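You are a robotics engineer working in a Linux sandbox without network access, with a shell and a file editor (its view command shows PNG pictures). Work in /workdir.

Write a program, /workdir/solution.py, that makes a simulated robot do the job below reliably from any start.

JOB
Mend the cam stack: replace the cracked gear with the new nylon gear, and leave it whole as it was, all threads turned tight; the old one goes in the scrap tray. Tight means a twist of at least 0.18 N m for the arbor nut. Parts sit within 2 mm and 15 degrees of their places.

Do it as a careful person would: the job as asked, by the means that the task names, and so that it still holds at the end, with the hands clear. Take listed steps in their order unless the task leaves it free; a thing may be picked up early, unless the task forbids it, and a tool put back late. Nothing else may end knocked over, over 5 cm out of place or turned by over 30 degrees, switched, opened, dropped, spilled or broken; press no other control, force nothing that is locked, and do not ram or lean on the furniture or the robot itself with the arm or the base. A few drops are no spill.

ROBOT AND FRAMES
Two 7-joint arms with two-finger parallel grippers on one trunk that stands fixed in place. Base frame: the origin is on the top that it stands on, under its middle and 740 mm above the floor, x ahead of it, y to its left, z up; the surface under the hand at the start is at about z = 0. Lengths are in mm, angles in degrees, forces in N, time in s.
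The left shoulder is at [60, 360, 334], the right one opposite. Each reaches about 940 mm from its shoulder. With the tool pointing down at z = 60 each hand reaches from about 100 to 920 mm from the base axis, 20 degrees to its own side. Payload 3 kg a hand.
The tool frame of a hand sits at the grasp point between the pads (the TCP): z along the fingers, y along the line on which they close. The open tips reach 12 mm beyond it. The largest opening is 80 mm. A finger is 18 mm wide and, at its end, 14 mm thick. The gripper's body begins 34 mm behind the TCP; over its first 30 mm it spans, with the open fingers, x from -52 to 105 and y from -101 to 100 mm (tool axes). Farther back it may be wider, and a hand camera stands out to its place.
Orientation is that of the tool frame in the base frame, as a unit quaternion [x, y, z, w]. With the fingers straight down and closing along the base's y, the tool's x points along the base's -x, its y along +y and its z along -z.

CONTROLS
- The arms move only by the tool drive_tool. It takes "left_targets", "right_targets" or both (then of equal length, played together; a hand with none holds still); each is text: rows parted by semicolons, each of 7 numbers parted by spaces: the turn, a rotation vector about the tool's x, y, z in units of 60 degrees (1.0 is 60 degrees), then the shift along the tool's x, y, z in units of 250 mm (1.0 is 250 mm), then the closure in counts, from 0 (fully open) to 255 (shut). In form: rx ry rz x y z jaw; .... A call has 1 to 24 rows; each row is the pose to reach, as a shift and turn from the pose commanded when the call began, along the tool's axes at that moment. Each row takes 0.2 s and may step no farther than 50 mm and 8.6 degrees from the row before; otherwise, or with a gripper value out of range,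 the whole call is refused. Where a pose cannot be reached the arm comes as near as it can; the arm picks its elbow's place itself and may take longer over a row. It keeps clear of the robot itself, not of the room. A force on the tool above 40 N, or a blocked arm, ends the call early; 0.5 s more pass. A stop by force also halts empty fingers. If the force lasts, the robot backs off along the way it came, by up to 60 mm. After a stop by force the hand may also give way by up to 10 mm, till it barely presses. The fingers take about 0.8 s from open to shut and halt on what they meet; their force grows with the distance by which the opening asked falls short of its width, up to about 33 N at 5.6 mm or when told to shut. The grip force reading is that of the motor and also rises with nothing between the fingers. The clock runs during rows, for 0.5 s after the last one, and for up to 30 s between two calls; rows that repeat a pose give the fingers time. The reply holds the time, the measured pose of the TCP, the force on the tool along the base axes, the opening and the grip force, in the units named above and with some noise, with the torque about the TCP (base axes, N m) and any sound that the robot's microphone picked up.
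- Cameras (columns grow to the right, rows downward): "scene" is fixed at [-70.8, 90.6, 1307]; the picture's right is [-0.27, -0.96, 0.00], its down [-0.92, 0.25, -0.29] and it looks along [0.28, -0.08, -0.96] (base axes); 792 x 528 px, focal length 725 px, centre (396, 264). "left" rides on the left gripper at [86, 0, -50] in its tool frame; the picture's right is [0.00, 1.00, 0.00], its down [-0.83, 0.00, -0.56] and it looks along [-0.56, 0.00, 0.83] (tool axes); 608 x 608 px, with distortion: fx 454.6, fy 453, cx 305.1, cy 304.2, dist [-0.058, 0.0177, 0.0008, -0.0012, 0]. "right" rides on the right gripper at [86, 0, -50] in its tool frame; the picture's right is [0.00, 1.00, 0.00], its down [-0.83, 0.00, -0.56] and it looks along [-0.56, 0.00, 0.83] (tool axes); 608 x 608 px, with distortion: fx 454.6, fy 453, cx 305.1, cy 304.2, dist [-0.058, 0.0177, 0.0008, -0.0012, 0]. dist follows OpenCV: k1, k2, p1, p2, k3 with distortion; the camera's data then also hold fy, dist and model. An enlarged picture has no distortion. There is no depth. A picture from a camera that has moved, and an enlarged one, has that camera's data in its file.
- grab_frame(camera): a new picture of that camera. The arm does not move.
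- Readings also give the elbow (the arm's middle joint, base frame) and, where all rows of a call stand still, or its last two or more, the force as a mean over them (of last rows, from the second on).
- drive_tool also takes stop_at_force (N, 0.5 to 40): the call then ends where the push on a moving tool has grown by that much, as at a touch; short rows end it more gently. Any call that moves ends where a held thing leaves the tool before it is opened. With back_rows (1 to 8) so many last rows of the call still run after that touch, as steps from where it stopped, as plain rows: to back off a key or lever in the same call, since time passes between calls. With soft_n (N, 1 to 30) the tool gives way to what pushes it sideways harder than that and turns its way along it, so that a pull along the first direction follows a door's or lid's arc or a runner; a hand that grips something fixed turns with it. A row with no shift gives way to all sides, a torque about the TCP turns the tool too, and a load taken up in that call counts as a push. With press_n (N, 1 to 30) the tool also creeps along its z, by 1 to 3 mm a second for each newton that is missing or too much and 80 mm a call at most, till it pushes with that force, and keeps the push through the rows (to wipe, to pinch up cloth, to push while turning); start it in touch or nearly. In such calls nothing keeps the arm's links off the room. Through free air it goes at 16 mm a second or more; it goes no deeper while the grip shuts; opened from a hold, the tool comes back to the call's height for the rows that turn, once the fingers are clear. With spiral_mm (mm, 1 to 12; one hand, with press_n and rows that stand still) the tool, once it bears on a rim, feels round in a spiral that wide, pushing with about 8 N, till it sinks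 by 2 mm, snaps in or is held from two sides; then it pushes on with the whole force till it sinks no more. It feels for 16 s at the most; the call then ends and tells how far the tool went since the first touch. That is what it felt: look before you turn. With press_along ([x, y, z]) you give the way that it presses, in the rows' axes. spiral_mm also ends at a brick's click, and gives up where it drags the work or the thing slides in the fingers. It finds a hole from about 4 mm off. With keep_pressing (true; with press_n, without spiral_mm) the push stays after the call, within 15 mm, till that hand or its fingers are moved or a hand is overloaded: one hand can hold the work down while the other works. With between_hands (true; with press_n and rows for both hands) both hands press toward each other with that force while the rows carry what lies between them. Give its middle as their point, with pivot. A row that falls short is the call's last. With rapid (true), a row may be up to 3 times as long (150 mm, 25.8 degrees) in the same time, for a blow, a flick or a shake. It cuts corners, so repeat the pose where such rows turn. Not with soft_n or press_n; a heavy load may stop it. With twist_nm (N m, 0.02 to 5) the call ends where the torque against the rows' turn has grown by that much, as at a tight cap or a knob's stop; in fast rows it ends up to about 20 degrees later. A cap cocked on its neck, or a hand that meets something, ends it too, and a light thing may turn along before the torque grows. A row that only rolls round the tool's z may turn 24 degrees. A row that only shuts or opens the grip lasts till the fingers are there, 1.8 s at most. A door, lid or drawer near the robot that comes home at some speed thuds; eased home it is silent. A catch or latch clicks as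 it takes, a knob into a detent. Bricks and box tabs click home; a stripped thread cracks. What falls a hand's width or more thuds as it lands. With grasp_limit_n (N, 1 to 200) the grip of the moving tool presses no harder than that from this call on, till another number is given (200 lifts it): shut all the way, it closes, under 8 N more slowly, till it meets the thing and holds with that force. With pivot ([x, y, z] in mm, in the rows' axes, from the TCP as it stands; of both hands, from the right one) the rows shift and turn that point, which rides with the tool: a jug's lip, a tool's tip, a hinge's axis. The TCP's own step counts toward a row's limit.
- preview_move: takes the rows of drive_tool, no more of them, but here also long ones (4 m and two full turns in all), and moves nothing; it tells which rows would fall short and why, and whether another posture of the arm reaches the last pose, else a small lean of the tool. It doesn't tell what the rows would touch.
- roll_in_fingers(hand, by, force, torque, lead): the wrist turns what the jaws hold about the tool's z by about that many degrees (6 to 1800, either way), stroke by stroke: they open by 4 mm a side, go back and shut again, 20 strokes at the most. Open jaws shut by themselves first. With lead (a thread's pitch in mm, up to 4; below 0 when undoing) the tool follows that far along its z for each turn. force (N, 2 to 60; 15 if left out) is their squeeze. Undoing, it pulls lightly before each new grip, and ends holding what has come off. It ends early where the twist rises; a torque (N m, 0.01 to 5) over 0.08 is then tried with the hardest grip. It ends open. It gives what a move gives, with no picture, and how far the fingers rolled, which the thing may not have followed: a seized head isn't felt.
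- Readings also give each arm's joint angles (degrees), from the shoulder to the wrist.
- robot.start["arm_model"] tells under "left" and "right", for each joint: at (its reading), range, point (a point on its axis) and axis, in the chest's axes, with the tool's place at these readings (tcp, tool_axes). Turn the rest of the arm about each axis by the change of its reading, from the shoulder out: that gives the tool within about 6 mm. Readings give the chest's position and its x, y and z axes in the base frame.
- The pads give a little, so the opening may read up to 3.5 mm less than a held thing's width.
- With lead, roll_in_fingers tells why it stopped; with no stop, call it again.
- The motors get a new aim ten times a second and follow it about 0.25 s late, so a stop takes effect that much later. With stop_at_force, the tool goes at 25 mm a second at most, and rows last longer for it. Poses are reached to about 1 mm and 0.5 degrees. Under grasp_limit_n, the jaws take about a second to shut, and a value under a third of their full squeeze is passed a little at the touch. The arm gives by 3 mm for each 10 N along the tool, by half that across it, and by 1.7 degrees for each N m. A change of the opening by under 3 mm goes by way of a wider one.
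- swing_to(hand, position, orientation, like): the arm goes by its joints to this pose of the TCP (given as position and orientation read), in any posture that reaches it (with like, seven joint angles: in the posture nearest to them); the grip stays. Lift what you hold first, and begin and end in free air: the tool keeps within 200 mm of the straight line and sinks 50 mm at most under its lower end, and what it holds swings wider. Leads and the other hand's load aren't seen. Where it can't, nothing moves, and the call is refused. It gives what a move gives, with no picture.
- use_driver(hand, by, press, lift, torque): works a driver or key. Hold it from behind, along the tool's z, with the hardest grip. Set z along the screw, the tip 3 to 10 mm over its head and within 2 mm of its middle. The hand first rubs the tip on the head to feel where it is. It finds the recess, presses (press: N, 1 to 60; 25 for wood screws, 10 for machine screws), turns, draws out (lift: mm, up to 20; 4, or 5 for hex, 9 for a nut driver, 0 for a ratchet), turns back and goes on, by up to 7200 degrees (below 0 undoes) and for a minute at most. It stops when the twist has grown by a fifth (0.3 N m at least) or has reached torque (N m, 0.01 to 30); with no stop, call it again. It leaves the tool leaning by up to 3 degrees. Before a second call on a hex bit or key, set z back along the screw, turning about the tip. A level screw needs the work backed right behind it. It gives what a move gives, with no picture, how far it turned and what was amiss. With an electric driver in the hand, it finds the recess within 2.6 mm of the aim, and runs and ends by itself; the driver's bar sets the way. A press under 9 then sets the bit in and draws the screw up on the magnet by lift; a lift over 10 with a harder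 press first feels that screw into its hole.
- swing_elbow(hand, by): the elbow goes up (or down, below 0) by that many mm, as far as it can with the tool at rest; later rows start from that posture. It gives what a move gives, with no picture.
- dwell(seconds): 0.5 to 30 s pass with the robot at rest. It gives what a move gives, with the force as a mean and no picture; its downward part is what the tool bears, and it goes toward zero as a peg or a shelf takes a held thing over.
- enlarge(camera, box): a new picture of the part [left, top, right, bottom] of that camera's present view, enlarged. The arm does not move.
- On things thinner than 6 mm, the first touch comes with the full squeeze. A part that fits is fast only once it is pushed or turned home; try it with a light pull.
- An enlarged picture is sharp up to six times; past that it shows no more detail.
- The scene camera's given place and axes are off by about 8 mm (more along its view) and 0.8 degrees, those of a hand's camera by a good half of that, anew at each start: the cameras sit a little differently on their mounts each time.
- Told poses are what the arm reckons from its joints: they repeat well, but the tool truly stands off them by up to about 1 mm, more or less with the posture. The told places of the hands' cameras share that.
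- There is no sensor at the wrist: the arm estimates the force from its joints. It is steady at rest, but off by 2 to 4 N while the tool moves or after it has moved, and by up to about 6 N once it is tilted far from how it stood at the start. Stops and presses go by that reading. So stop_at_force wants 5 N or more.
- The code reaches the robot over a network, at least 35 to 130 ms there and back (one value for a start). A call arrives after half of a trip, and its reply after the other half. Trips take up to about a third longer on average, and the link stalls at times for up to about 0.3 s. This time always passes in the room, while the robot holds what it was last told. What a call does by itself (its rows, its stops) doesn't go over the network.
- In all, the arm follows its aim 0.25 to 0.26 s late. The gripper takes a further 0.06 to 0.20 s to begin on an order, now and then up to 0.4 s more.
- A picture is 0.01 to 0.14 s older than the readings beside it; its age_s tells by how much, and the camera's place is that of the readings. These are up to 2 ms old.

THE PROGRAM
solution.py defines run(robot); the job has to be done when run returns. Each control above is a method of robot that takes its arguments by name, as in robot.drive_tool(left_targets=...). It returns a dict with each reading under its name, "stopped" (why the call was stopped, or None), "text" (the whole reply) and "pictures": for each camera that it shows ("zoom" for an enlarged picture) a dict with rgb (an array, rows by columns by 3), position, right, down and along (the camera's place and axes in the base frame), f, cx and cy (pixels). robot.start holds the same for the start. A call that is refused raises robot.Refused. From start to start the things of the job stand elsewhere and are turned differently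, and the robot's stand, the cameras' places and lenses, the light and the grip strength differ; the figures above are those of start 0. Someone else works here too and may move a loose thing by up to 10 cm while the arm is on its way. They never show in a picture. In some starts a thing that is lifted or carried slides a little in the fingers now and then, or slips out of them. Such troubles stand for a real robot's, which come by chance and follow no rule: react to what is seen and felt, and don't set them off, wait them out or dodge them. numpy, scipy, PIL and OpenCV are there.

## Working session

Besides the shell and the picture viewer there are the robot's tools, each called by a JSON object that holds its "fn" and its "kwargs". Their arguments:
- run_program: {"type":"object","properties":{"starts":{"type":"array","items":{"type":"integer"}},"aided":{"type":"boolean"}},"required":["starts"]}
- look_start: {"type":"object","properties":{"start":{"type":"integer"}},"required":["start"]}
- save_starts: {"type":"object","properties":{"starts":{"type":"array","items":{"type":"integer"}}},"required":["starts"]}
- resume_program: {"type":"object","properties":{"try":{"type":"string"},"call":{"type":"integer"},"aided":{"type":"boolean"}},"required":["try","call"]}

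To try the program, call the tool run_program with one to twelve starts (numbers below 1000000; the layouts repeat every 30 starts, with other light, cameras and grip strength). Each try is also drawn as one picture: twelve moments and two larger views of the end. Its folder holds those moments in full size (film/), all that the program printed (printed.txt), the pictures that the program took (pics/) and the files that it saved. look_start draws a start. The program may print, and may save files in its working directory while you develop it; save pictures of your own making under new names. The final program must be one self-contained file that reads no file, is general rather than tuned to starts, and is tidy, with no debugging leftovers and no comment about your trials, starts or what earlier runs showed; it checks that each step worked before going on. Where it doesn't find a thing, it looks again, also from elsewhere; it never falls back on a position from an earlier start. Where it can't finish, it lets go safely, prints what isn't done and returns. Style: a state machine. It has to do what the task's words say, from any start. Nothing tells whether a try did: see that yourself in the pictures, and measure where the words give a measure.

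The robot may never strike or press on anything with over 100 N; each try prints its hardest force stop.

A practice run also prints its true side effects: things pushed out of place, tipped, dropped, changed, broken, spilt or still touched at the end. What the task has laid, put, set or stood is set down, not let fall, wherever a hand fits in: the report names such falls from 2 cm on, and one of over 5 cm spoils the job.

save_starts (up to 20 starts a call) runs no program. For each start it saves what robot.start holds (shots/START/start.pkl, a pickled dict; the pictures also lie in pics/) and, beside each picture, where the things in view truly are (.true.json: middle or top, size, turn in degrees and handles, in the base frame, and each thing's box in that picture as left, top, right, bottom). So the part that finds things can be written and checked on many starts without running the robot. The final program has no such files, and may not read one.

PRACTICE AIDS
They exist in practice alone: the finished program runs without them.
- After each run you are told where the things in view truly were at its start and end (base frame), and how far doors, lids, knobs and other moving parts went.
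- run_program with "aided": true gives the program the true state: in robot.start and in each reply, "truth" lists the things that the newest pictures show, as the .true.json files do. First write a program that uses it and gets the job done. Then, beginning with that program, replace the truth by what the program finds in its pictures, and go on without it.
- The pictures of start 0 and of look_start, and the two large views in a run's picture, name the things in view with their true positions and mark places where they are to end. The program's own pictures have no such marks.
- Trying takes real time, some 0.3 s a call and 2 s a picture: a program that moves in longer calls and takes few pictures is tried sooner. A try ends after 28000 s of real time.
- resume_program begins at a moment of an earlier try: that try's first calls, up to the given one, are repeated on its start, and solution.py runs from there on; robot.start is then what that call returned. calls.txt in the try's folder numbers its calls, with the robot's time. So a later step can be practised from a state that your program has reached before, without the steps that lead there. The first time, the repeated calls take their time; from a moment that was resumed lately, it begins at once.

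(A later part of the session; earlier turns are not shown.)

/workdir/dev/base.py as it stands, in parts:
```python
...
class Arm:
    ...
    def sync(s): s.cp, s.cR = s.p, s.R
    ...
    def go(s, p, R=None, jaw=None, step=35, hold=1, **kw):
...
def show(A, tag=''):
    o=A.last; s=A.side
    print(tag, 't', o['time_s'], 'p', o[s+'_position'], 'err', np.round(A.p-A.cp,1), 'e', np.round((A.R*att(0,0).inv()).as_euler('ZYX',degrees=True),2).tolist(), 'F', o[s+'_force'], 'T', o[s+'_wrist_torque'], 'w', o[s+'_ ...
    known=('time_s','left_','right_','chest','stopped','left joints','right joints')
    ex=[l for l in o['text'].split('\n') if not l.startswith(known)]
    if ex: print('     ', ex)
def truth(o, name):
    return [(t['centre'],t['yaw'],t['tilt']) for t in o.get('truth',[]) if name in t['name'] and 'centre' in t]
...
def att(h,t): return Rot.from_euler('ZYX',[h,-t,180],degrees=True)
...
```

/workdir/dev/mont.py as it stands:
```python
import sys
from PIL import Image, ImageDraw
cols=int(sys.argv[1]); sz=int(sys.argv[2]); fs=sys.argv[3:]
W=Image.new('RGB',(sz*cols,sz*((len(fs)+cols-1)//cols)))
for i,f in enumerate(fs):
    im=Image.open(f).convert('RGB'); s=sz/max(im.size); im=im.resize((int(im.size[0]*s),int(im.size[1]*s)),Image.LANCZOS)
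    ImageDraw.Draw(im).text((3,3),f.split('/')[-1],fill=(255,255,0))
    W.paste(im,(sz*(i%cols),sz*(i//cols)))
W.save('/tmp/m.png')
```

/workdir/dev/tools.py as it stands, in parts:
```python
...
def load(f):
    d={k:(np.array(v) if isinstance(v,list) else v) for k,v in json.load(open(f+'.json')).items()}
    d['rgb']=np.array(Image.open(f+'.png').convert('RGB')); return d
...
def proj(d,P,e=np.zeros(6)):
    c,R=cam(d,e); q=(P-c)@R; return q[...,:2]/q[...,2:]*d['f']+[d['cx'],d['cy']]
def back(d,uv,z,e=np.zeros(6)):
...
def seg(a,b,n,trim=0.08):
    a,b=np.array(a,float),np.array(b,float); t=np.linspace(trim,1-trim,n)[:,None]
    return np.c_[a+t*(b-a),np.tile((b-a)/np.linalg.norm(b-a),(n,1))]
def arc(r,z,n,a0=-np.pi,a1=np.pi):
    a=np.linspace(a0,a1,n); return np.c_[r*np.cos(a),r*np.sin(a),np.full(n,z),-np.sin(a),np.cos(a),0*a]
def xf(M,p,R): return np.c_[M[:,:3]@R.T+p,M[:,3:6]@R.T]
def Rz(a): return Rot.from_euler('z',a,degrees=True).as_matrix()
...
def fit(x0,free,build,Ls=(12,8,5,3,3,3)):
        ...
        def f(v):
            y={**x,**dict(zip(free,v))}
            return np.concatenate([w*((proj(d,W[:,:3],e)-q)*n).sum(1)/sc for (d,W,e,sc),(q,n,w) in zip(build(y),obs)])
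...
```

View /tmp/m.png

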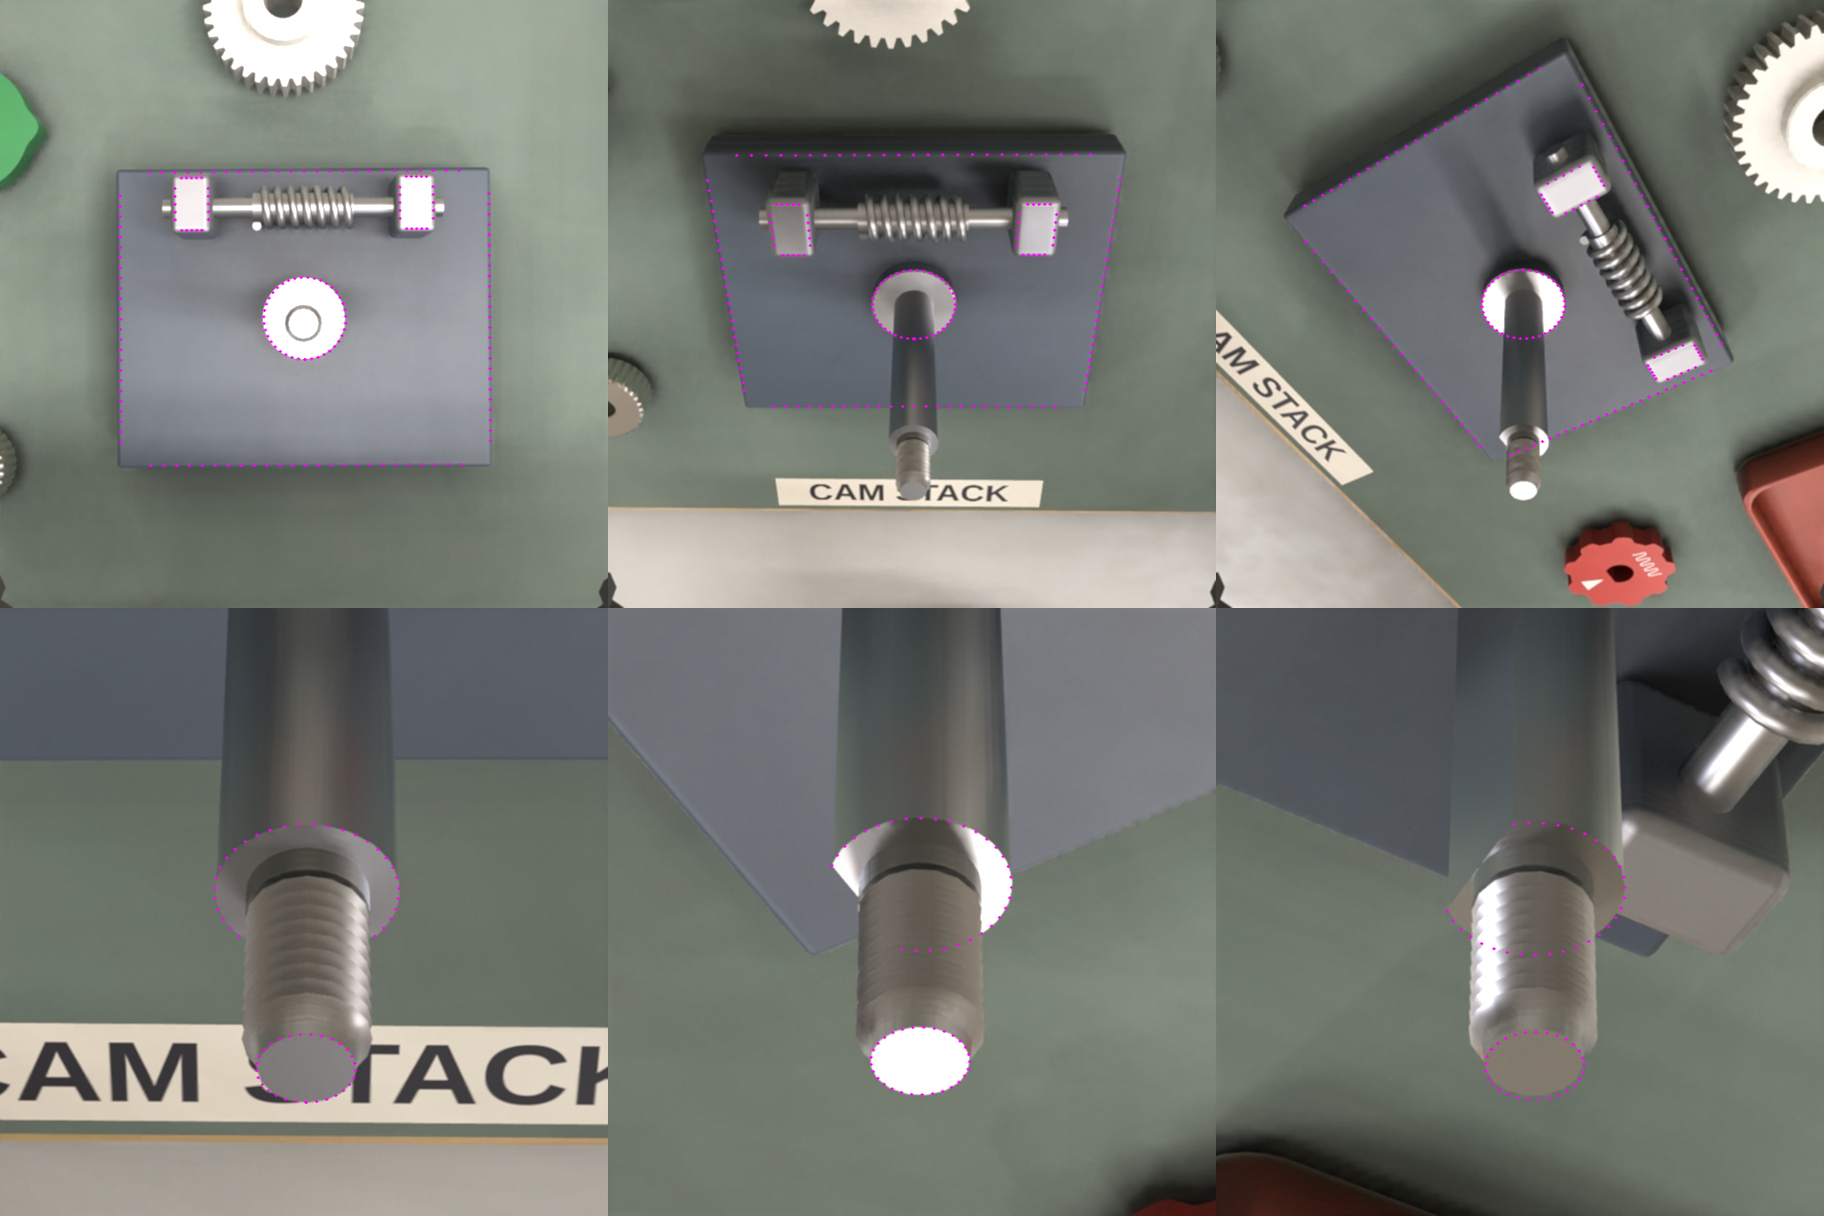

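```bash
cd /workdir/dev; sed -i "s/return q\[...,:2\]\/q\[...,2:\]\*d\['f'\]+/return q[...,:2]\/q[...,2:]*d['f']*(e[6] if len(e)>6 else 1)+(e[7] if len(e)>7 else 0)+/" tools.py
cat > meas2.py <<'EOF'
from tools import *
D=lambda i: load(f'/workdir/runs/00{9 if i>161 else 7}_start0/pics/{i}_zoom')
ids=[189,194,198,202,206,210]; V=[D(i) for i in ids+[151,214,140]]; Z=[D(i+1) for i in ids]+[D(i) for i in (113,160,154,157)]
x=json.load(open('/tmp/x1.json')); x.update(e6=1,e7=0)
def build(x):
    e=np.array([x['e%d'%i] for i in range(8)]); a,b,z=x['a'],x['b'],x['zb']
    c=[(a,b,z),(-x['a2'],b,z),(-x['a2'],-b,z),(a,-b,z)]
    M=[seg(c[i],c[i-1],25) for i in range(4)]+[arc(x['rc'],x['zc'],40)]
    for s in (1,-1):
        c=[(x['k0'],s*x['k2'],x['zk']),(x['k1'],s*x['k2'],x['zk']),(x['k1'],s*x['k3'],x['zk']),(x['k0'],s*x['k3'],x['zk'])]
        M+=[seg(c[i],c[i-1],5,.2) for i in range(4)]
    T=np.r_[arc(x['rt'],x['zt'],30),arc(x['rs'],x['zs'],30,-2.3,2.3)]
    p=[x['x'],x['y'],0]; R=Rz(x['yaw'])
    return [(d,xf(np.vstack(M),p,R),e,1) for d in V]+[(d,xf(T,p,R),e,2.5) for d in Z]
x=fit(x,[k for k in x if k not in ('e6','e7')],build,Ls=(6,5,4,3,3,3))
y=fit(x,[k for k in x if k not in ('e7',)],build,Ls=(3,3,3))
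y=fit(y,[k for k in x],build,Ls=(3,3,3))
json.dump(x,open('/tmp/x2.json','w'))
for i in range(len(V)): fit(x,['x','y','yaw'],lambda x:build(x)[i:i+1],Ls=(4,3))
for i in range(len(Z)): fit(x,['x','y'],lambda x:build(x)[len(V)+i:len(V)+i+1],Ls=(4,3))
EOF
python3 meas2.py
```

```text
med 0.24946221424025206 {'e0': -0.46, 'e1': -4.36, 'e2': 0.4, 'e3': 0.14, 'e4': 0.07, 'e5': -0.42, 'x': 268.92, 'y': 20.27, 'zc': 33.11, 'zt': 107.53, 'zb': 26.89, 'yaw': 0.63, 'zs': 92.52, 'rc': 12.79, 'rt': 3.03, 'rs': 6.07, 'a': 46.87, 'b': 59.12, 'a2': 47.19, 'zk': 46.89, 'k0': 26.04, 'k1': 41.48, 'k2': 28.11, 'k3': 37.81}
med 0.2549390037253908 {'e0': -0.46, 'e1': -4.42, 'e2': 0.17, 'e3': 0.11, 'e4': 0.07, 'e5': -0.42, 'x': 268.92, 'y': 20.27, 'zc': 33.19, 'zt': 107.54, 'zb': 26.94, 'yaw': 0.63, 'zs': 92.52, 'rc': 12.79, 'rt': 3.03, 'rs': 6.08, 'a': 46.84, 'b': 59.09, 'a2': 47.15, 'zk': 46.94, 'k0': 26.03, 'k1': 41.44, 'k2': 28.12, 'k3': 37.76, 'e6': 1.0}
med 0.24709407284894108 {'e0': -0.39, 'e1': -4.32, 'e2': 0.28, 'e3': 0.15, 'e4': 0.03, 'e5': -0.4, 'x': 268.91, 'y': 20.28, 'zc': 33.2, 'zt': 107.53, 'zb': 26.93, 'yaw': 0.6, 'zs': 92.51, 'rc': 12.79, 'rt': 3.03, 'rs': 6.07, 'a': 46.84, 'b': 59.08, 'a2': 47.14, 'zk': 46.96, 'k0': 26.04, 'k1': 41.46, 'k2': 28.1, 'k3': 37.74, 'e6': 1.0, 'e7': -0.24}
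med 0.11555945109348936 {'x': 268.95, 'y': 20.44, 'yaw': 0.6}
med 0.24203291495617002 {'x': 269.06, 'y': 20.05, 'yaw': 0.69}
med 0.13639860792605665 {'x': 268.88, 'y': 20.25, 'yaw': 0.68}
med 0.18593869601103713 {'x': 268.87, 'y': 20.28, 'yaw': 0.65}
med 0.3203879692928543 {'x': 269.06, 'y': 20.3, 'yaw': 0.67}
med 0.5241408544396395 {'x': 269.15, 'y': 19.88, 'yaw': 0.91}
med 0.14016930242526482 {'x': 268.87, 'y': 20.37, 'yaw': 0.67}
med 0.15583332982982756 {'x': 269.16, 'y': 20.13, 'yaw': 0.58}
med 0.15624081467566964 {'x': 268.85, 'y': 20.54, 'yaw': 0.63}
med 0.11458251932980586 {'x': 268.91, 'y': 20.3}
med 0.11306387590189979 {'x': 268.83, 'y': 20.05}
med 0.06428480732442904 {'x': 268.9, 'y': 20.25}
med 0.1899006137612078 {'x': 268.54, 'y': 20.63}
med 0.13424876809775188 {'x': 269.15, 'y': 20.18}
med 0.2351800521279932 {'x': 269.0, 'y': 20.28}
med 0.11905940519563125 {'x': 269.0, 'y': 20.27}
med 0.11677619240585313 {'x': 268.91, 'y': 20.29}
med 0.05686882297811849 {'x': 268.95, 'y': 20.22}
med 0.13464906527728712 {'x': 269.0, 'y': 20.13}
```

```bash
cd /workdir/dev; cat > meas3.py <<'EOF'
from tools import *
D=lambda i: load(f'/workdir/runs/00{9 if i>161 else 7}_start0/pics/{i}_zoom')
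x=json.load(open('/tmp/x2.json')); e=np.array([x['e%d'%i] for i in range(6)])
out=[]
for name,i,c,z in (('blue',164,(330,221),22.3),('green',168,(330,131),22.3),('black',173,(220,221),22.3),('red',185,(232,-130),22.3),('gear',181,(370,27),24.3),('nut',177,(219,130),26.3)):
    d=D(i)
    def build(y):
        a=np.arccos(-y['fl']/y['r'])
        M=np.r_[arc(y['r'],0,50,-a+.1,a-.1),seg((-y['fl'],-4,0),(-y['fl'],4,0),12)] if name!='nut' else arc(y['r'],0,40)
        return [(d,xf(M,[y['x'],y['y'],z+(5 if name=='gear' else 0)],Rz(y['w'])),e,1)]
    y=fit(dict(x=c[0],y=c[1],w=196 if name=='gear' else 0,r=6.3 if name!='nut' else 4.5,fl=4.5),['x','y','w','r','fl'] if name!='nut' else ['x','y','r'],build,Ls=(16,10,6,3))
    a=np.radians(np.arange(0,360,.2)+y['w']); r=np.arange(27,3,-1/12) if name in('gear','nut') else np.arange(24.5,18.5,-1/40)
    P=np.stack([y['x']+r[:,None]*np.cos(a),y['y']+r[:,None]*np.sin(a),z+0*r[:,None]*a],-1)
    u=proj(d,P,e).astype(np.float32); im=cv2.remap(d['rgb'],u[...,0],u[...,1],cv2.INTER_CUBIC)
    G=np.linalg.norm(ndi.gaussian_filter(im.astype(float),(3,1,0),order=(1,0,0)),axis=2); G[r<18]=0 if name!='nut' else G[r<18]; G[r<10]=0; rr=r[G.argmax(0)]; np.save(f'/tmp/r_{name}.npy',rr)
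    print(name,np.percentile(rr,[1,50,99]))
    im[G.argmax(0),np.arange(len(a))]=(255,0,255); out.append(im)
    if name=='green':
        g=np.arange(-20,20,.05); P=np.stack([*np.meshgrid(g,g,indexing='ij'),np.zeros((800,800))],-1)@Rz(y['w']).T+[y['x'],y['y'],z]
        u=proj(d,P,e).astype(np.float32); im=cv2.remap(d['rgb'],u[...,0],u[...,1],cv2.INTER_CUBIC); m=im[:400,:,0]>195
        print('triangle',g[:400][m.any(1)][[0,-1]],g[m.any(0)][[0,-1]])
Image.fromarray(np.vstack(out)).save('/tmp/m.png')
EOF
python3 meas3.py; cp /tmp/m.png /tmp/m1.png; cd ../runs/009_start0/pics; python3 /workdir/dev/mont.py 3 608 217_zoom.png 220_zoom.png 224_zoom.png 218_zoom.png 221_zoom.png 225_zoom.png
```

```text
med 0.0546667885175062 {'x': 329.67, 'y': 221.15, 'w': 0.64, 'r': 6.33, 'fl': 4.34}
blue [21.2  23.28 24.18]
med 0.04950995341242456 {'x': 330.31, 'y': 131.3, 'w': 0.75, 'r': 6.33, 'fl': 4.34}
green [21.1  21.15 24.1 ]
triangle [-17.    -7.95] [-3.25  3.25]
med 0.08538894956919788 {'x': 219.87, 'y': 221.72, 'w': 0.42, 'r': 6.34, 'fl': 4.36}
black [21.08 22.68 24.13]
med 0.03964996369531671 {'x': 231.39, 'y': -129.53, 'w': 0.6, 'r': 6.32, 'fl': 4.35}
red [21.13 22.71 24.15]
med 0.06273166780304656 {'x': 370.19, 'y': 27.28, 'w': 195.59, 'r': 6.32, 'fl': 4.34}
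gear [23.42 24.67 26.08]
med 0.06209861967824836 {'x': 219.2, 'y': 130.57, 'r': 4.73}
nut [13.17 13.25 13.25]/workdir/dev/meas3.py:8: RuntimeWarning: invalid value encountered in arccos
  a=np.arccos(-y['fl']/y['r'])
```

View /tmp/m1.png

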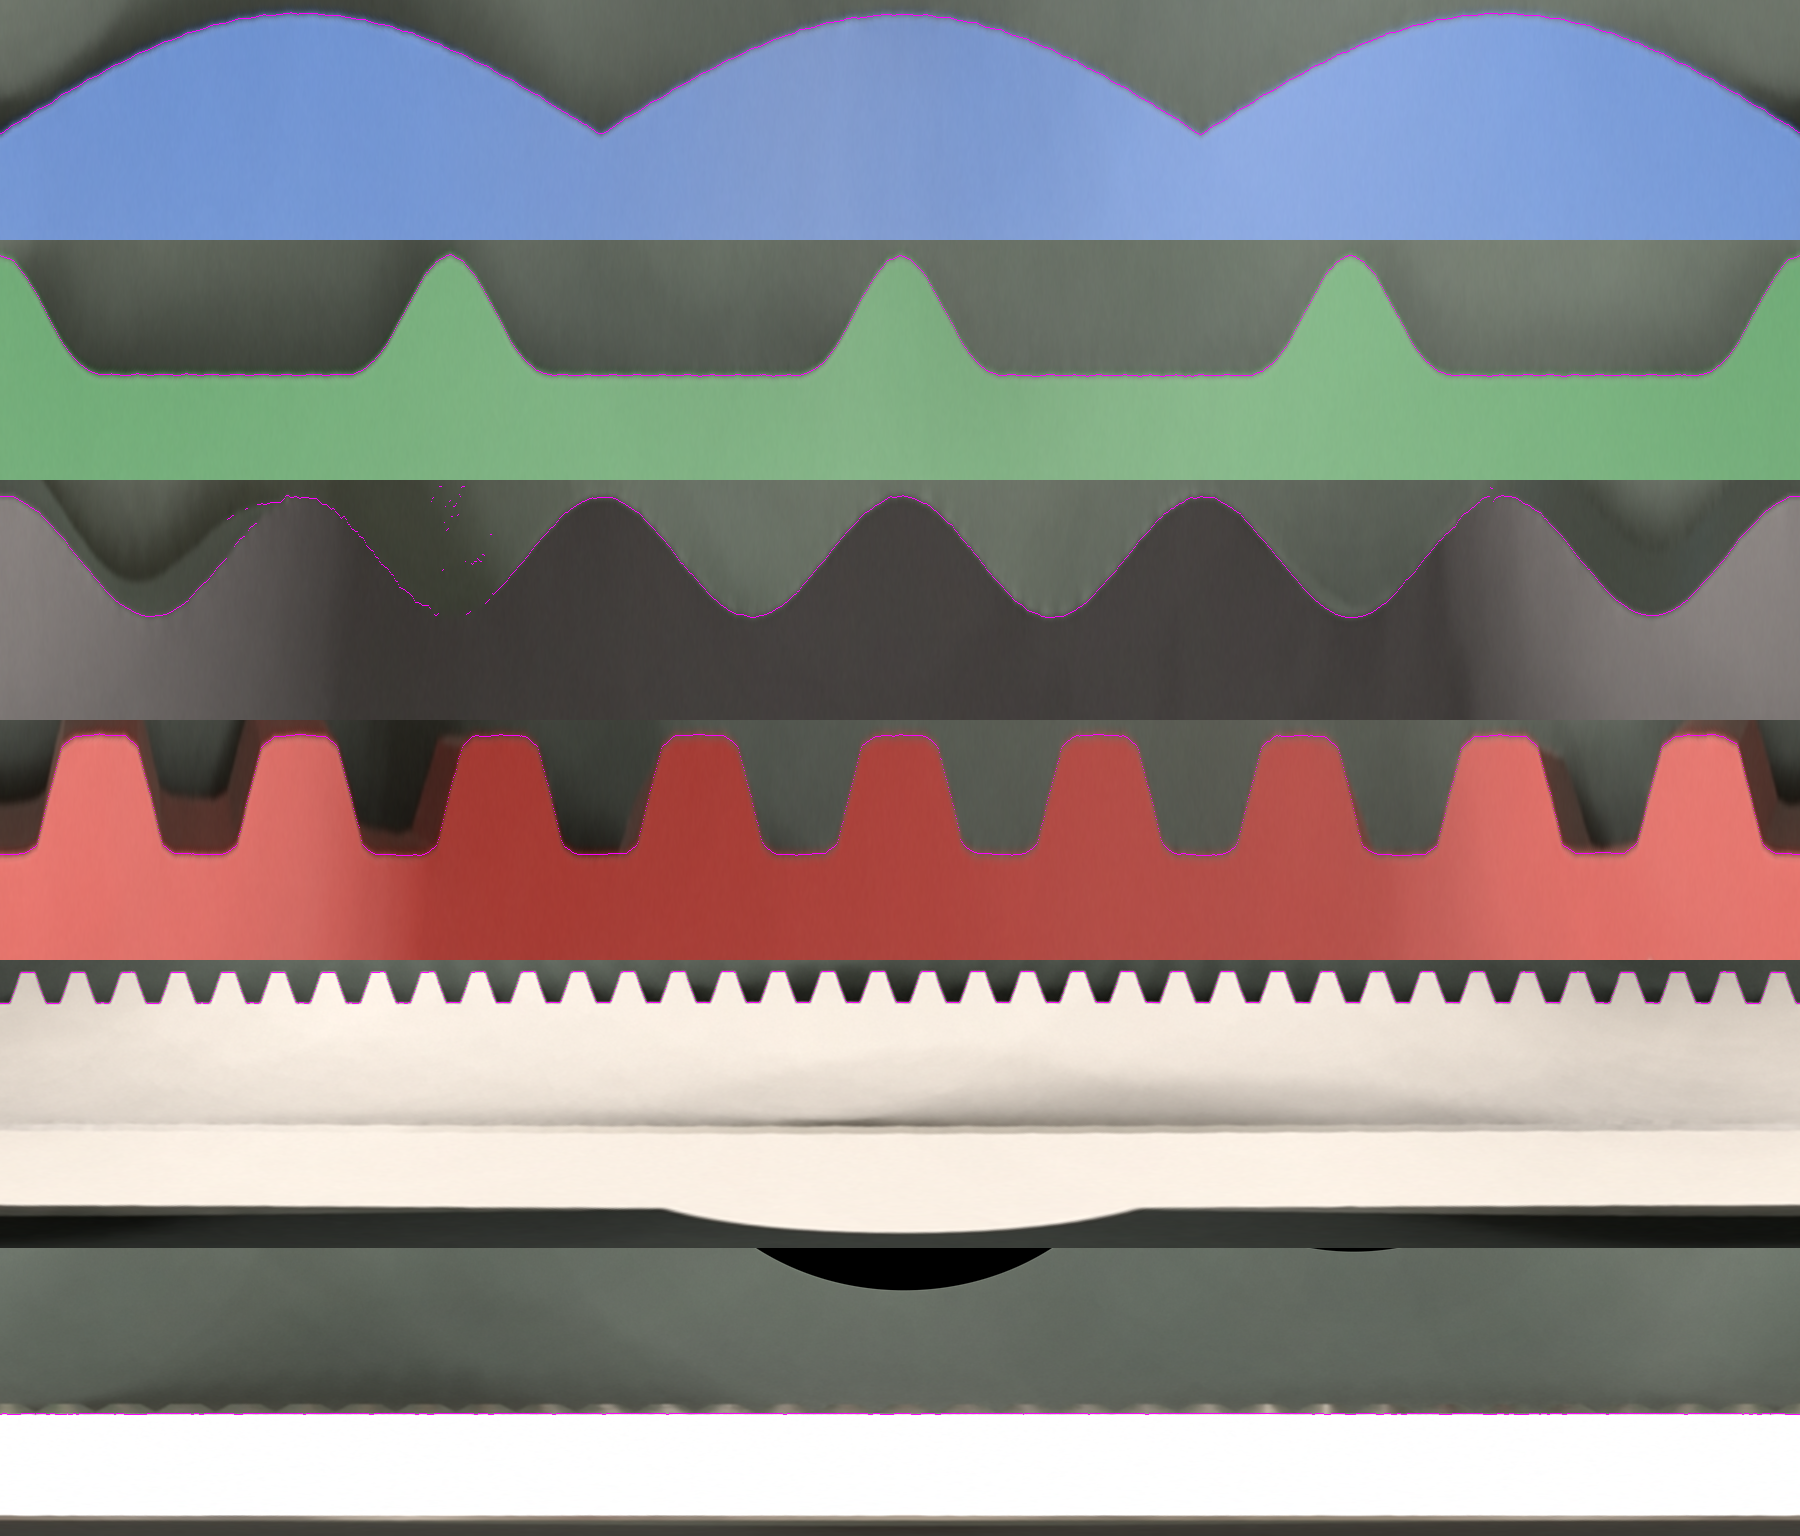

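View /tmp/m.png

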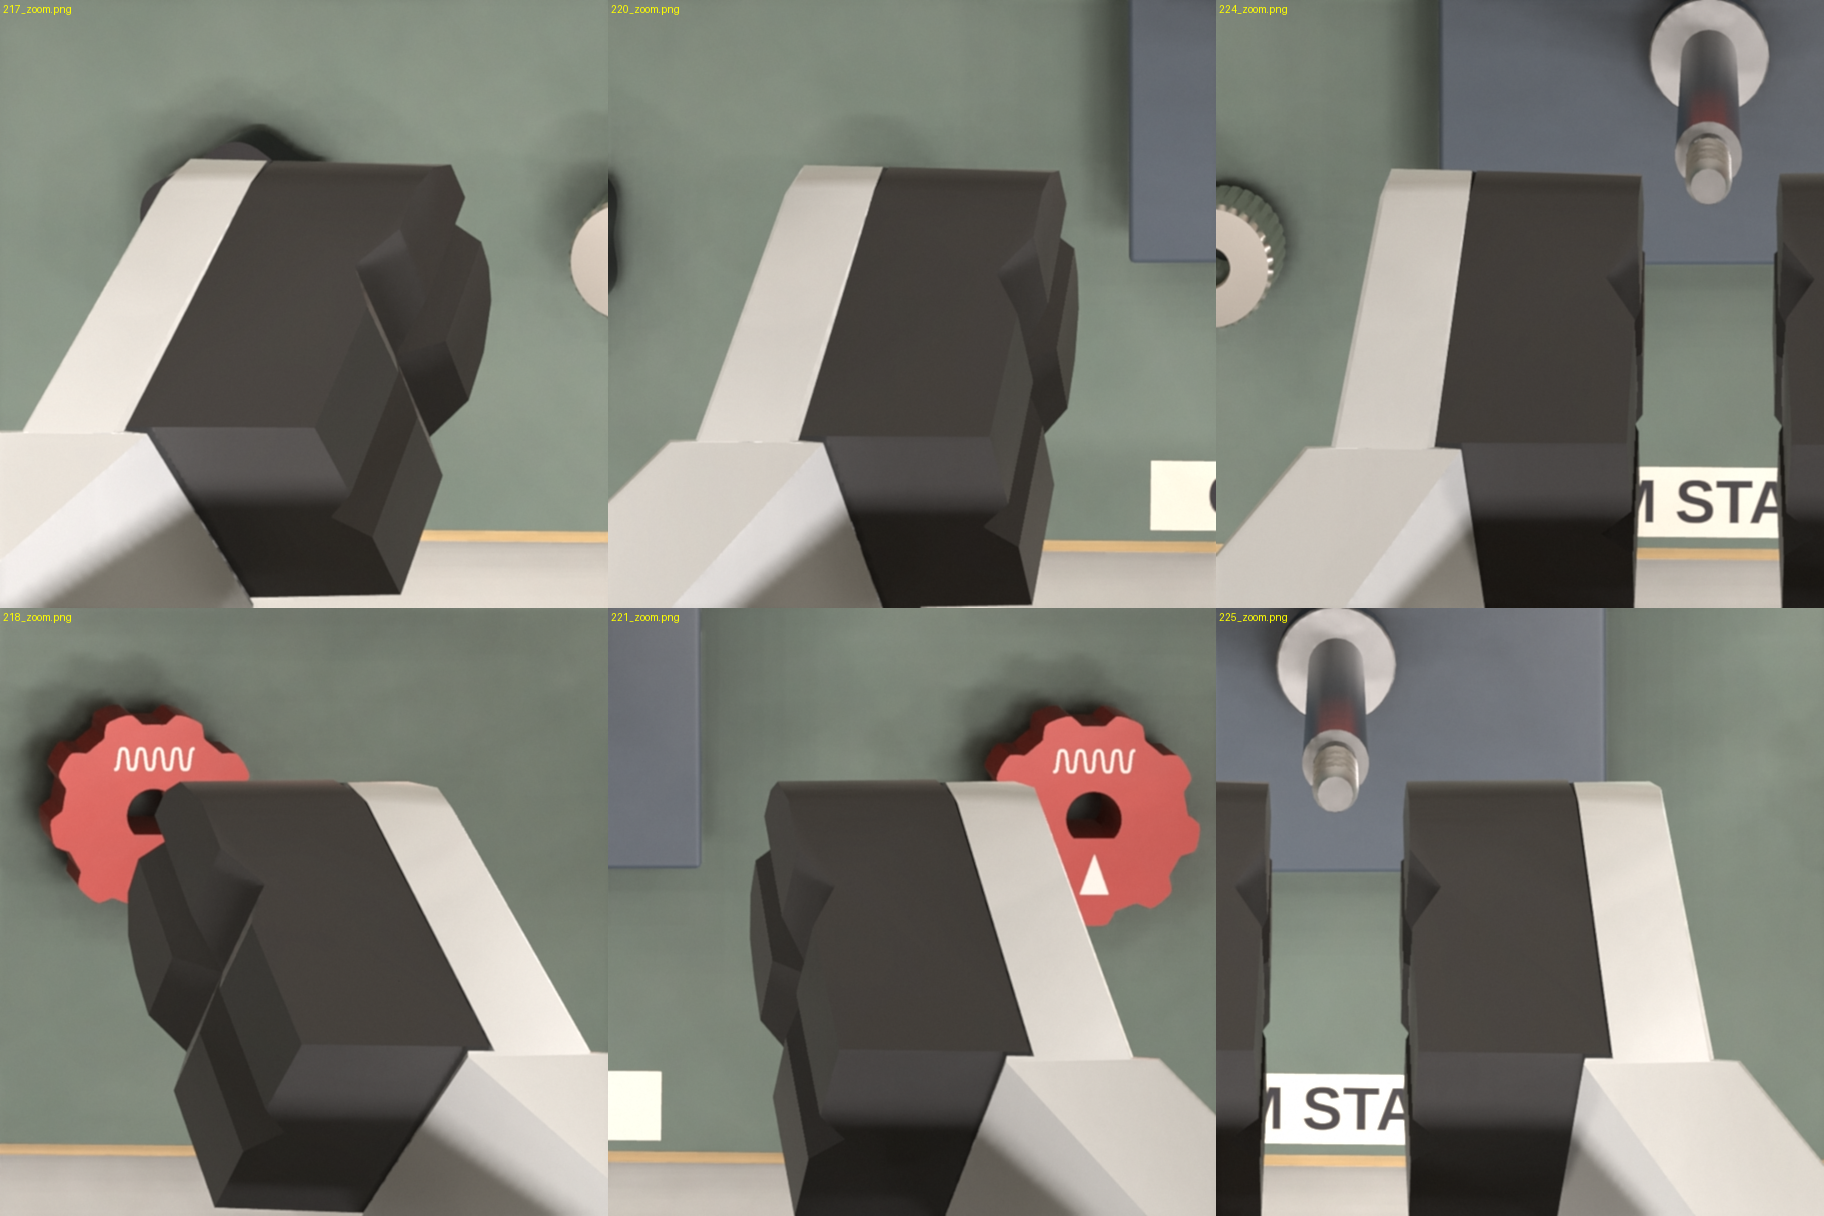

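```bash
cd /workdir/dev; cat > meas4.py <<'EOF'
from tools import *
D=lambda i: load(f'/workdir/runs/00{9 if i>161 else 7}_start0/pics/{i}_zoom')
x=json.load(open('/tmp/x2.json')); e=np.array([x['e%d'%i] for i in range(6)])
a=np.radians(np.arange(0,360,.2))
G={'blue':lambda a,k:abs(np.sin(1.5*a)),'green':lambda a,k:np.maximum(0,np.cos(4*a))**k,'black':lambda a,k:.5+.5*np.cos(6*a),'red':lambda a,k:.5-.5*np.tanh(k*np.cos(9*a))/np.tanh(k),
 'gear':lambda a,k:np.clip(.5+(2.5-abs((np.degrees(a)-5.6+5)%10-5))/k,0,1)}
for n,g in G.items():
    rr=np.load(f'/tmp/r_{n}.npy'); r=least_squares(lambda v:v[0]+v[1]*g(a+np.radians(v[3]),v[2])-rr,[21,3,2.5,0],loss='cauchy',f_scale=.1); print(n,r.x,np.median(abs(r.fun)),np.percentile(abs(r.fun),95))
print(np.load('/tmp/r_gear.npy').reshape(36,-1).mean(0)); print(np.load('/tmp/r_red.npy').reshape(9,-1).mean(0)[:101:4])
def polar(f,z,n):
    a=np.linspace(0,2*np.pi,n,endpoint=False); P=lambda a:np.c_[f(a)*np.cos(a),f(a)*np.sin(a),z+0*a]; t=P(a+1e-3)-P(a-1e-3); return np.c_[P(a),t/np.linalg.norm(t,axis=1)[:,None]]
for name,ii,c,z in (('blue',(164,166),(329.7,221.1),22.3),('green',(168,171),(330.3,131.3),22.3),('red',(185,187,128),(231.4,-129.5),22.3),('gear',(181,183),(370.2,27.3),24.3),('nut',(177,179),(219.2,130.6),26.3)):
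    ds=[D(i) for i in ii]
    def build(y):
        if name=='nut': M=np.r_[arc(y['r'],0,40),arc(y['r0'],0,80)]
        else:
            a=np.arccos(-y['fl']/y['r'])
            M=np.r_[arc(y['r'],y['h'],50,-a+.1,a-.1),seg((-y['fl'],-4,y['h']),(-y['fl'],4,y['h']),12),polar(lambda a:y['r0']+(2.6 if name=='gear' else 3)*G[name](a,{'gear':2,'green':3}.get(name,2.3)),0,211)]
            if name=='gear': M=np.r_[M,arc(y['rh'],y['h'],50)]
        return [(d,xf(M,[y['x'],y['y'],y['z']],Rz(y['w'])),e,1) for d in ds]
    y=fit(dict(x=c[0],y=c[1],z=z,h=5*(name=='gear'),rh=12.5,r0={'gear':23.4,'nut':13.2}.get(name,21),w=195.6 if name=='gear' else .6,r=6.3 if name!='nut' else 4.7,fl=4.3),['x','y','z','r0','r']+(['w','fl'] if name!='nut' else [])+(['h','rh'] if name=='gear' else []),build,Ls=(10,6,4,3,3))
P={'A':[(124,431),(190,440),(219,447),(494,443),(425,448),(396,450)],'B':[(267,161),(274,168),(256,171),(348,175),(338,175),(360,175)],'C':[(22,431),(88,440),(116,447),(591,445),(525,450),(498,452)],'E':[(148,433),(216,443),(246,450),(468,444),(399,449),(369,451)],'F':[(316,428),(382,437),(411,443),(301,437),(231,442),(196,445)]}
ds=[D(i) for i in (217,220,224,218,221,225)]; ws=[-40,-20,-4,40,20,4]
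ang=np.radians(34.2); Mt=np.array([[0,1,0],[-np.cos(ang),0,-np.sin(ang)],[-np.sin(ang),0,np.cos(ang)]])
for d in ds: d.update(position=np.array([86.4,0,-50.2]),right=Mt[0],down=Mt[1],along=Mt[2])
for k,uv in P.items():
    r=least_squares(lambda v:np.concatenate([proj(d,np.array([v[0],w+np.sign(w)*v[1]+v[3],v[2]]),e)-u for d,w,u in zip(ds,ws,uv)]),[9,8,0,0]); print(k,r.x,r.fun)
EOF
python3 meas4.py
```

```text
blue [21.16  3.01  2.46 -0.04] 0.012896555444520175 0.03511212409585517
green [21.13  2.98  2.95  0.04] 0.009608629253515133 0.030885092311721592
black [21.1   3.    2.5  -0.29] 0.016473869832093868 0.07095239182609288
red [21.14  3.01  2.53  0.12] 0.019167817540285625 0.09857343730333028
gear [23.48  2.55  2.17  0.11] 0.040879401888545885 0.1337904416839283
[23.49 23.49 23.49 23.48 23.47 23.47 23.47 23.47 23.48 23.52 23.6  23.78 24.01 24.23 24.47 24.7  24.94 25.19 25.45 25.74 25.93 26.01 26.03 26.05 26.05 26.05 26.05 26.05 26.05 26.05 26.05 26.06 26.05
 26.04 26.01 25.92 25.7  25.41 25.17 24.93 24.68 24.45 24.24 24.02 23.8  23.61 23.53 23.48 23.48 23.48]
[21.15 21.15 21.15 21.15 21.16 21.16 21.17 21.23 21.3  21.39 21.74 22.14 22.57 22.94 23.31 23.72 23.9  23.98 24.06 24.11 24.11 24.11 24.12 24.12 24.14 24.14]
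med 0.10320271061145357 {'x': 329.68, 'y': 221.14, 'z': 22.21, 'r0': 21.17, 'r': 6.33, 'w': 0.68, 'fl': 4.34}
med 0.12374654677212849 {'x': 330.31, 'y': 131.3, 'z': 21.99, 'r0': 21.16, 'r': 6.34, 'w': 0.71, 'fl': 4.36}
med 0.17676735498670562 {'x': 231.2, 'y': -129.63, 'z': 21.56, 'r0': 21.22, 'r': 6.34, 'w': 0.5, 'fl': 4.36}
med 0.3533739900548121 {'x': 370.19, 'y': 27.24, 'z': 23.52, 'r0': 23.55, 'r': 6.3, 'w': 195.5, 'fl': 4.32, 'h': 6.02, 'rh': 12.4}
med 0.12293315466852953 {'x': 219.2, 'y': 130.57, 'z': 26.38, 'r0': 13.2, 'r': 4.73}
A [ 9.6   9.37 -5.49  0.12] [-1.23  1.46  0.47  0.96  0.72  0.19 -1.16 -1.54  0.33 -0.9   0.82 -0.2 ]
B [ 8.44  9.65 10.77  0.03] [ 0.3   1.44  0.7   0.07 -1.01  0.57  0.28 -0.94  0.81 -0.78 -1.06 -0.38]
C [ 9.51 14.36 -5.49  0.08] [-0.42  1.79  0.12  1.29  0.28  0.52 -0.54 -1.91  0.42 -1.23  0.13 -0.51]
E [ 9.68  8.04 -5.62  0.1 ] [-0.49  1.46  0.2  -0.02  0.28 -0.77 -0.32 -0.91 -0.15 -0.24  0.46  0.48]
F [ 9.63 -0.12 -5.29 -0.01] [-2.16  1.27  0.43  0.73  1.68  0.93 -1.04 -1.21 -2.08 -0.69  3.08 -1.04]
```

```bash
cd /workdir; cat dev/base.py > solution.py; cat >> solution.py <<'EOF'
def run(robot):
    A = Arm(robot,'right',255)
    J=lambda A: print('    ',A.last[A.side+'_joint angles'],A.last[A.side+'_elbow'])
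    def T():
        o=robot.grab_frame(camera='right'); print('    ',truth(o,'nut'),truth(o,'holder'),truth(o,'pattern')[-1:])
    A.go(A.cp+[0,0,10]); A.go(None,att(20,0)); A.go([269.3,18.9,125],att(-10,0),hold=2); show(A); J(A); T()
    A.go([269.3,18.9,114],step=.7,stop_at_force=6); show(A); T()
    for by in (60,120,360,1800,1800,90):
        A.last=robot.roll_in_fingers(hand='right', by=by, force=20, lead=1.25, torque=0.27); show(A,'roll'); J(A); T()
    print(A.last['text'])
    A.sync(); A.jaw=255
    A.go(None,hold=5); show(A,'grip')
    for k in range(8):
        A.go(None,A.cR*Rot.from_euler('z',1,degrees=True),hold=2); show(A,'twist')
    T()
    for k in range(4):
        A.go(None,A.cR*Rot.from_euler('z',5,degrees=True),hold=2); show(A,'twist'); T()
EOF
```

```text
(no output)
```

{"fn": "resume_program", "kwargs": {"try": "003_start0", "call": 19, "aided": true}}

```text
start 0: the program ran to its end; ended at 423 s after 36 calls; force stops 0; side effects: cams nut is still touched; picture: runs/010_start0/film.png
truly, at the start (base frame, mm): nylon gear middle [370.0, 26.0, 20.0], turned 106.0 degrees; pattern cam middle [270.0, 20.0, 56.0], turned -90.0 degrees; pattern cam middle [270.0, 20.0, 67.0], turned -90.0 degrees; pattern cam middle [270.0, 20.0, 78.0], turned -90.0 degrees; pattern cam middle [270.0, 20.0, 89.0], turned -90.0 degrees; arbor nut middle [270.0, 20.0, 102.0], turned -90.0 degrees; cracked gear middle [270.0, 20.0, 42.0], turned -90.0 degrees; cams scrap top [345.0, -155.0, 15.0], turned -90.0 degrees; cam stack leaflet middle [565.0, 20.0, 133.0], turned -90.0 degrees; cam stack job board middle [295.0, 20.0, 6.0], turned -90.0 degrees; scrap tray middle [345.0, -155.0, 20.0], turned -90.0 degrees; cam arbor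 holder middle [270.0, 20.0, 59.0], turned -90.0 degrees
truly, at the end (base frame, mm): nylon gear middle [370.0, 26.0, 20.0], turned 106.0 degrees; pattern cam middle [269.0, 19.0, 56.0], turned -90.0 degrees; pattern cam middle [269.0, 19.0, 67.0], turned -90.0 degrees; pattern cam middle [269.0, 19.0, 78.0], turned -90.0 degrees; pattern cam middle [269.0, 19.0, 89.0], turned -90.0 degrees; arbor nut middle [269.0, 19.0, 102.0], turned -132.0 degrees; cracked gear middle [269.0, 19.0, 42.0], turned -90.0 degrees; cams scrap top [345.0, -155.0, 15.0], turned -90.0 degrees; cam arbor holder middle [269.0, 19.0, 59.0], turned -90.0 degrees; cam stack job board middle [295.0, 20.0, 6.0], turned -90.0 degrees; scrap tray middle [345.0, -155.0, 20.0], turned -90.0 degrees; cam stack leaflet middle [565.0, 20.0, 133.0], turned -90.0 degrees
ion: [0.0, 0.1, 334.0]
chest axes: [[1.0, 0.0, 0.0], [0.0, 1.0, 0.0], [0.0, 0.0, 1.0]]
fingers rolled: 90.0
strokes: 2
grip t 408.4 p [269.7, 19.1, 109.0] err [0. 0. 0.] e [179.43, 0.46, 0.34] F [1.6, -0.5, 1.9] T [-0.04, 0.2, -0.04] w 27.2 g 33.1 stop None
twist t 409.6 p [269.7, 19.1, 109.0] err [0. 0. 0.] e [178.4, 0.46, 0.34] F [1.9, -1.3, 1.0] T [0.04, 0.26, 0.07] w 27.2 g 33.4 stop None
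twist t 410.8 p [269.7, 19.1, 109.0] err [0. 0. 0.] e [177.59, 0.35, 0.22] F [0.9, -1.0, 1.6] T [-0.07, 0.17, 0.13] w 27.2 g 32.6 stop None
twist t 412.0 p [269.7, 19.1, 109.0] err [0. 0. 0.] e [176.91, 0.35, 0.22] F [1.0, -0.5, 0.9] T [-0.06, 0.15, 0.08] w 27.2 g 32.7 stop None
twist t 413.1 p [269.7, 19.1, 109.0] err [0. 0. 0.] e [175.64, 0.81, 0.2] F [2.9, -1.6, -0.9] T [0.05, 0.2, 0.17] w 27.0 g 32.9 stop None
twist t 414.3 p [269.7, 19.1, 109.0] err [0. 0. 0.] e [174.84, 0.71, 0.43] F [2.2, -0.9, -0.1] T [-0.08, 0.2, 0.25] w 27.0 g 33.3 stop None
twist t 415.5 p [269.7, 19.1, 109.0] err [0. 0. 0.] e [174.04, 0.71, 0.42] F [1.6, -2.0, 0.3] T [0.13, 0.09, 0.2] w 27.0 g 33.5 stop None
twist t 416.7 p [269.7, 19.1, 109.0] err [0. 0. 0.] e [172.78, 0.59, 0.31] F [1.3, -0.5, 0.0] T [-0.1, 0.13, 0.29] w 27.0 g 32.8 stop None
twist t 417.8 p [269.6, 19.2, 109.0] err [-0.1  0.1  0. ] e [171.98, 0.6, 0.3] F [1.9, -1.3, -0.2] T [0.1, 0.26, 0.2] w 27.0 g 33.5 stop None
     [([269.0, 19.0, 102.0], -128.0, 0)] [([269.0, 19.0, 59.0], -90.0, 0)] [([269.0, 19.0, 89.0], -90.0, 0)]
twist t 419.1 p [269.4, 19.2, 109.0] err [-0.3  0.1  0. ] e [167.14, 0.48, 0.18] F [-0.1, -0.1, 1.1] T [-0.14, 0.01, 0.2] w 26.9 g 33.5 stop None
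     [([269.0, 19.0, 102.0], -131.0, 0)] [([269.0, 19.0, 59.0], -90.0, 0)] [([269.0, 19.0, 89.0], -90.0, 0)]
twist t 420.4 p [269.5, 19.1, 108.9] err [-0.2  0.  -0.1] e [162.05, 0.36, 0.06] F [0.8, 0.1, 1.9] T [-0.18, 0.13, 0.09] w 27.2 g 33.2 stop None
     [([269.0, 19.0, 102.0], -132.0, 0)] [([269.0, 19.0, 59.0], -90.0, 0)] [([269.0, 19.0, 89.0], -90.0, 0)]
twist t 421.6 p [269.5, 19.1, 108.9] err [-0.2  0.  -0.1] e [156.57, 0.36, 0.04] F [0.6, -1.9, 0.7] T [0.13, 0.13, 0.02] w 27.0 g 33.6 stop None
     [([269.0, 19.0, 102.0], -132.0, 0)] [([269.0, 19.0, 59.0], -90.0, 0)] [([269.0, 19.0, 89.0], -90.0, 0)]
twist t 422.9 p [269.2, 19.3, 108.9] err [-0.5  0.2 -0.1] e [151.76, 0.69, -0.06] F [-0.4, 0.0, 0.4] T [0.16, 0.12, 0.06] w 27.0 g 33.2 stop None
     [([269.0, 19.0, 102.0], -132.0, 0)] [([269.0, 19.0, 59.0], -90.0, 0)] [([269.0, 19.0, 89.0], -90.0, 0)]
```

```bash
cd /workdir/runs/010_start0; head -36 printed.txt | cut -c1-400
```

```text
 t 212.0 p [269.7, 18.8, 125.0] err [ 0.4 -0.1  0. ] e [-9.64, -0.01, -0.11] F [-0.3, -2.5, 1.0] T [0.24, 0.04, -0.05] w 27.4 g 33.3 stop None
     [-10.2, 12.4, 67.3, 149.3, -24.8, 28.2, -91.6] [171.0, -303.1, 636.0]
     [([270.0, 18.0, 120.0], -104.0, 1)] [([269.0, 19.0, 59.0], -89.0, 0)] [([269.0, 19.0, 90.0], -89.0, 0)]
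 t 215.7 p [269.1, 19.0, 115.4] err [0. 0. 0.] e [-9.52, -0.01, -0.11] F [-0.1, -1.5, 3.1] T [0.15, 0.1, 0.05] w 27.3 g 33.1 stop stopped in row 15 (right hand): the force on the tool changed by as much as was asked; the commanded pose now lies on the row's line, as far along as the tool got
     [([269.0, 19.0, 110.0], -105.0, 0)] [([269.0, 19.0, 59.0], -89.0, 0)] [([269.0, 19.0, 90.0], -89.0, 0)]
roll t 221.9 p [269.0, 18.5, 115.2] err [-0.1 -0.5 -0.2] e [-69.89, 0.09, -0.07] F [0.7, 0.5, 1.1] T [-0.08, 0.02, -0.04] w 42.6 g 0.0 stop None
      ['fingers rolled: 60.0', 'strokes: 1']
     [5.8, 9.9, 52.1, 149.9, -18.3, 25.1, -36.0] [157.0, -285.0, 637.0]
     [([269.0, 19.0, 110.0], -165.0, 0)] [([269.0, 19.0, 59.0], -89.0, 0)] [([269.0, 19.0, 90.0], -89.0, 0)]
roll t 230.1 p [269.0, 19.2, 115.2] err [-0.1  0.2 -0.2] e [169.9, -0.11, 0.01] F [0.9, -1.2, 1.5] T [0.13, 0.02, -0.1] w 42.6 g 0.1 stop None
      ['fingers rolled: 120.0', 'strokes: 2']
     [25.2, 7.2, 34.2, 150.1, -9.6, 24.2, 78.1] [136.9, -272.2, 639.1]
     [([269.0, 19.0, 109.0], 74.0, 0)] [([269.0, 19.0, 59.0], -89.0, 0)] [([269.0, 19.0, 90.0], -89.0, 0)]
roll t 258.7 p [269.1, 19.4, 114.0] err [ 0.   0.4 -1.4] e [169.56, 0.09, -0.24] F [0.6, -1.0, 0.8] T [0.11, 0.08, 0.02] w 42.6 g 0.1 stop None
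      ['fingers rolled: 360.0', 'strokes: 3']
     [31.0, 6.9, 28.6, 150.3, -8.3, 23.6, 77.5] [133.9, -269.0, 638.9]
     [([269.0, 19.0, 108.0], 74.0, 0)] [([269.0, 19.0, 59.0], -89.0, 0)] [([269.0, 19.0, 90.0], -89.0, 0)]
roll t 320.4 p [269.8, 19.3, 110.9] err [ 0.7  0.3 -4.5] e [149.15, 0.64, 0.18] F [0.5, -0.6, 0.9] T [0.09, 0.06, -0.09] w 42.6 g 0.0 stop None
      ['fingers rolled: 920.0', 'strokes: 6']
     [40.1, 7.1, 20.0, 150.0, -7.4, 23.8, 97.6] [130.9, -264.2, 638.1]
     [([269.0, 19.0, 105.0], -127.0, 0)] [([269.0, 19.0, 59.0], -89.0, 0)] [([269.0, 19.0, 90.0], -89.0, 0)]
roll t 383.7 p [270.6, 18.4, 108.7] err [ 1.5 -0.6 -6.7] e [148.9, 1.01, 0.2] F [0.1, -0.8, 2.0] T [0.05, 0.04, -0.09] w 42.6 g 0.1 stop None
      ['fingers rolled: 900.0', 'strokes: 6']
     [42.2, 7.4, 17.7, 150.0, -8.1, 23.3, 98.3] [131.0, -262.0, 637.0]
     [([269.0, 19.0, 102.0], -126.0, 0)] [([269.0, 19.0, 59.0], -90.0, 0)] [([269.0, 19.0, 89.0], -90.0, 0)]
roll t 406.4 p [269.7, 19.1, 109.0] err [ 0.6  0.1 -6.4] e [179.54, 0.46, 0.46] F [1.6, -1.2, 2.0] T [-0.01, 0.18, -0.01] w 43.4 g 0.1 stop None
      ['fingers rolled: 90.0', 'strokes: 2']
     [38.6, 7.5, 21.2, 150.0, -8.4, 23.3, 67.9] [133.0, -263.0, 637.1]
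     [([269.0, 19.0, 102.0], -127.0, 0)] [([269.0, 19.0, 59.0], -90.0, 0)] [([269.0, 19.0, 89.0], -90.0, 0)]
time_s: 406.4
left_position: [449.6, 420.3, 379.1]
left_orientation: [-0.001, 1.0, -0.001, 0.001]
left_force: [-0.3, 0.3, -1.5]
left_mean force: [-0.34, 0.36, -1.76]
left_wrist_torque: [0.09, 0.01, -0.04]
left_width: 79.9
```

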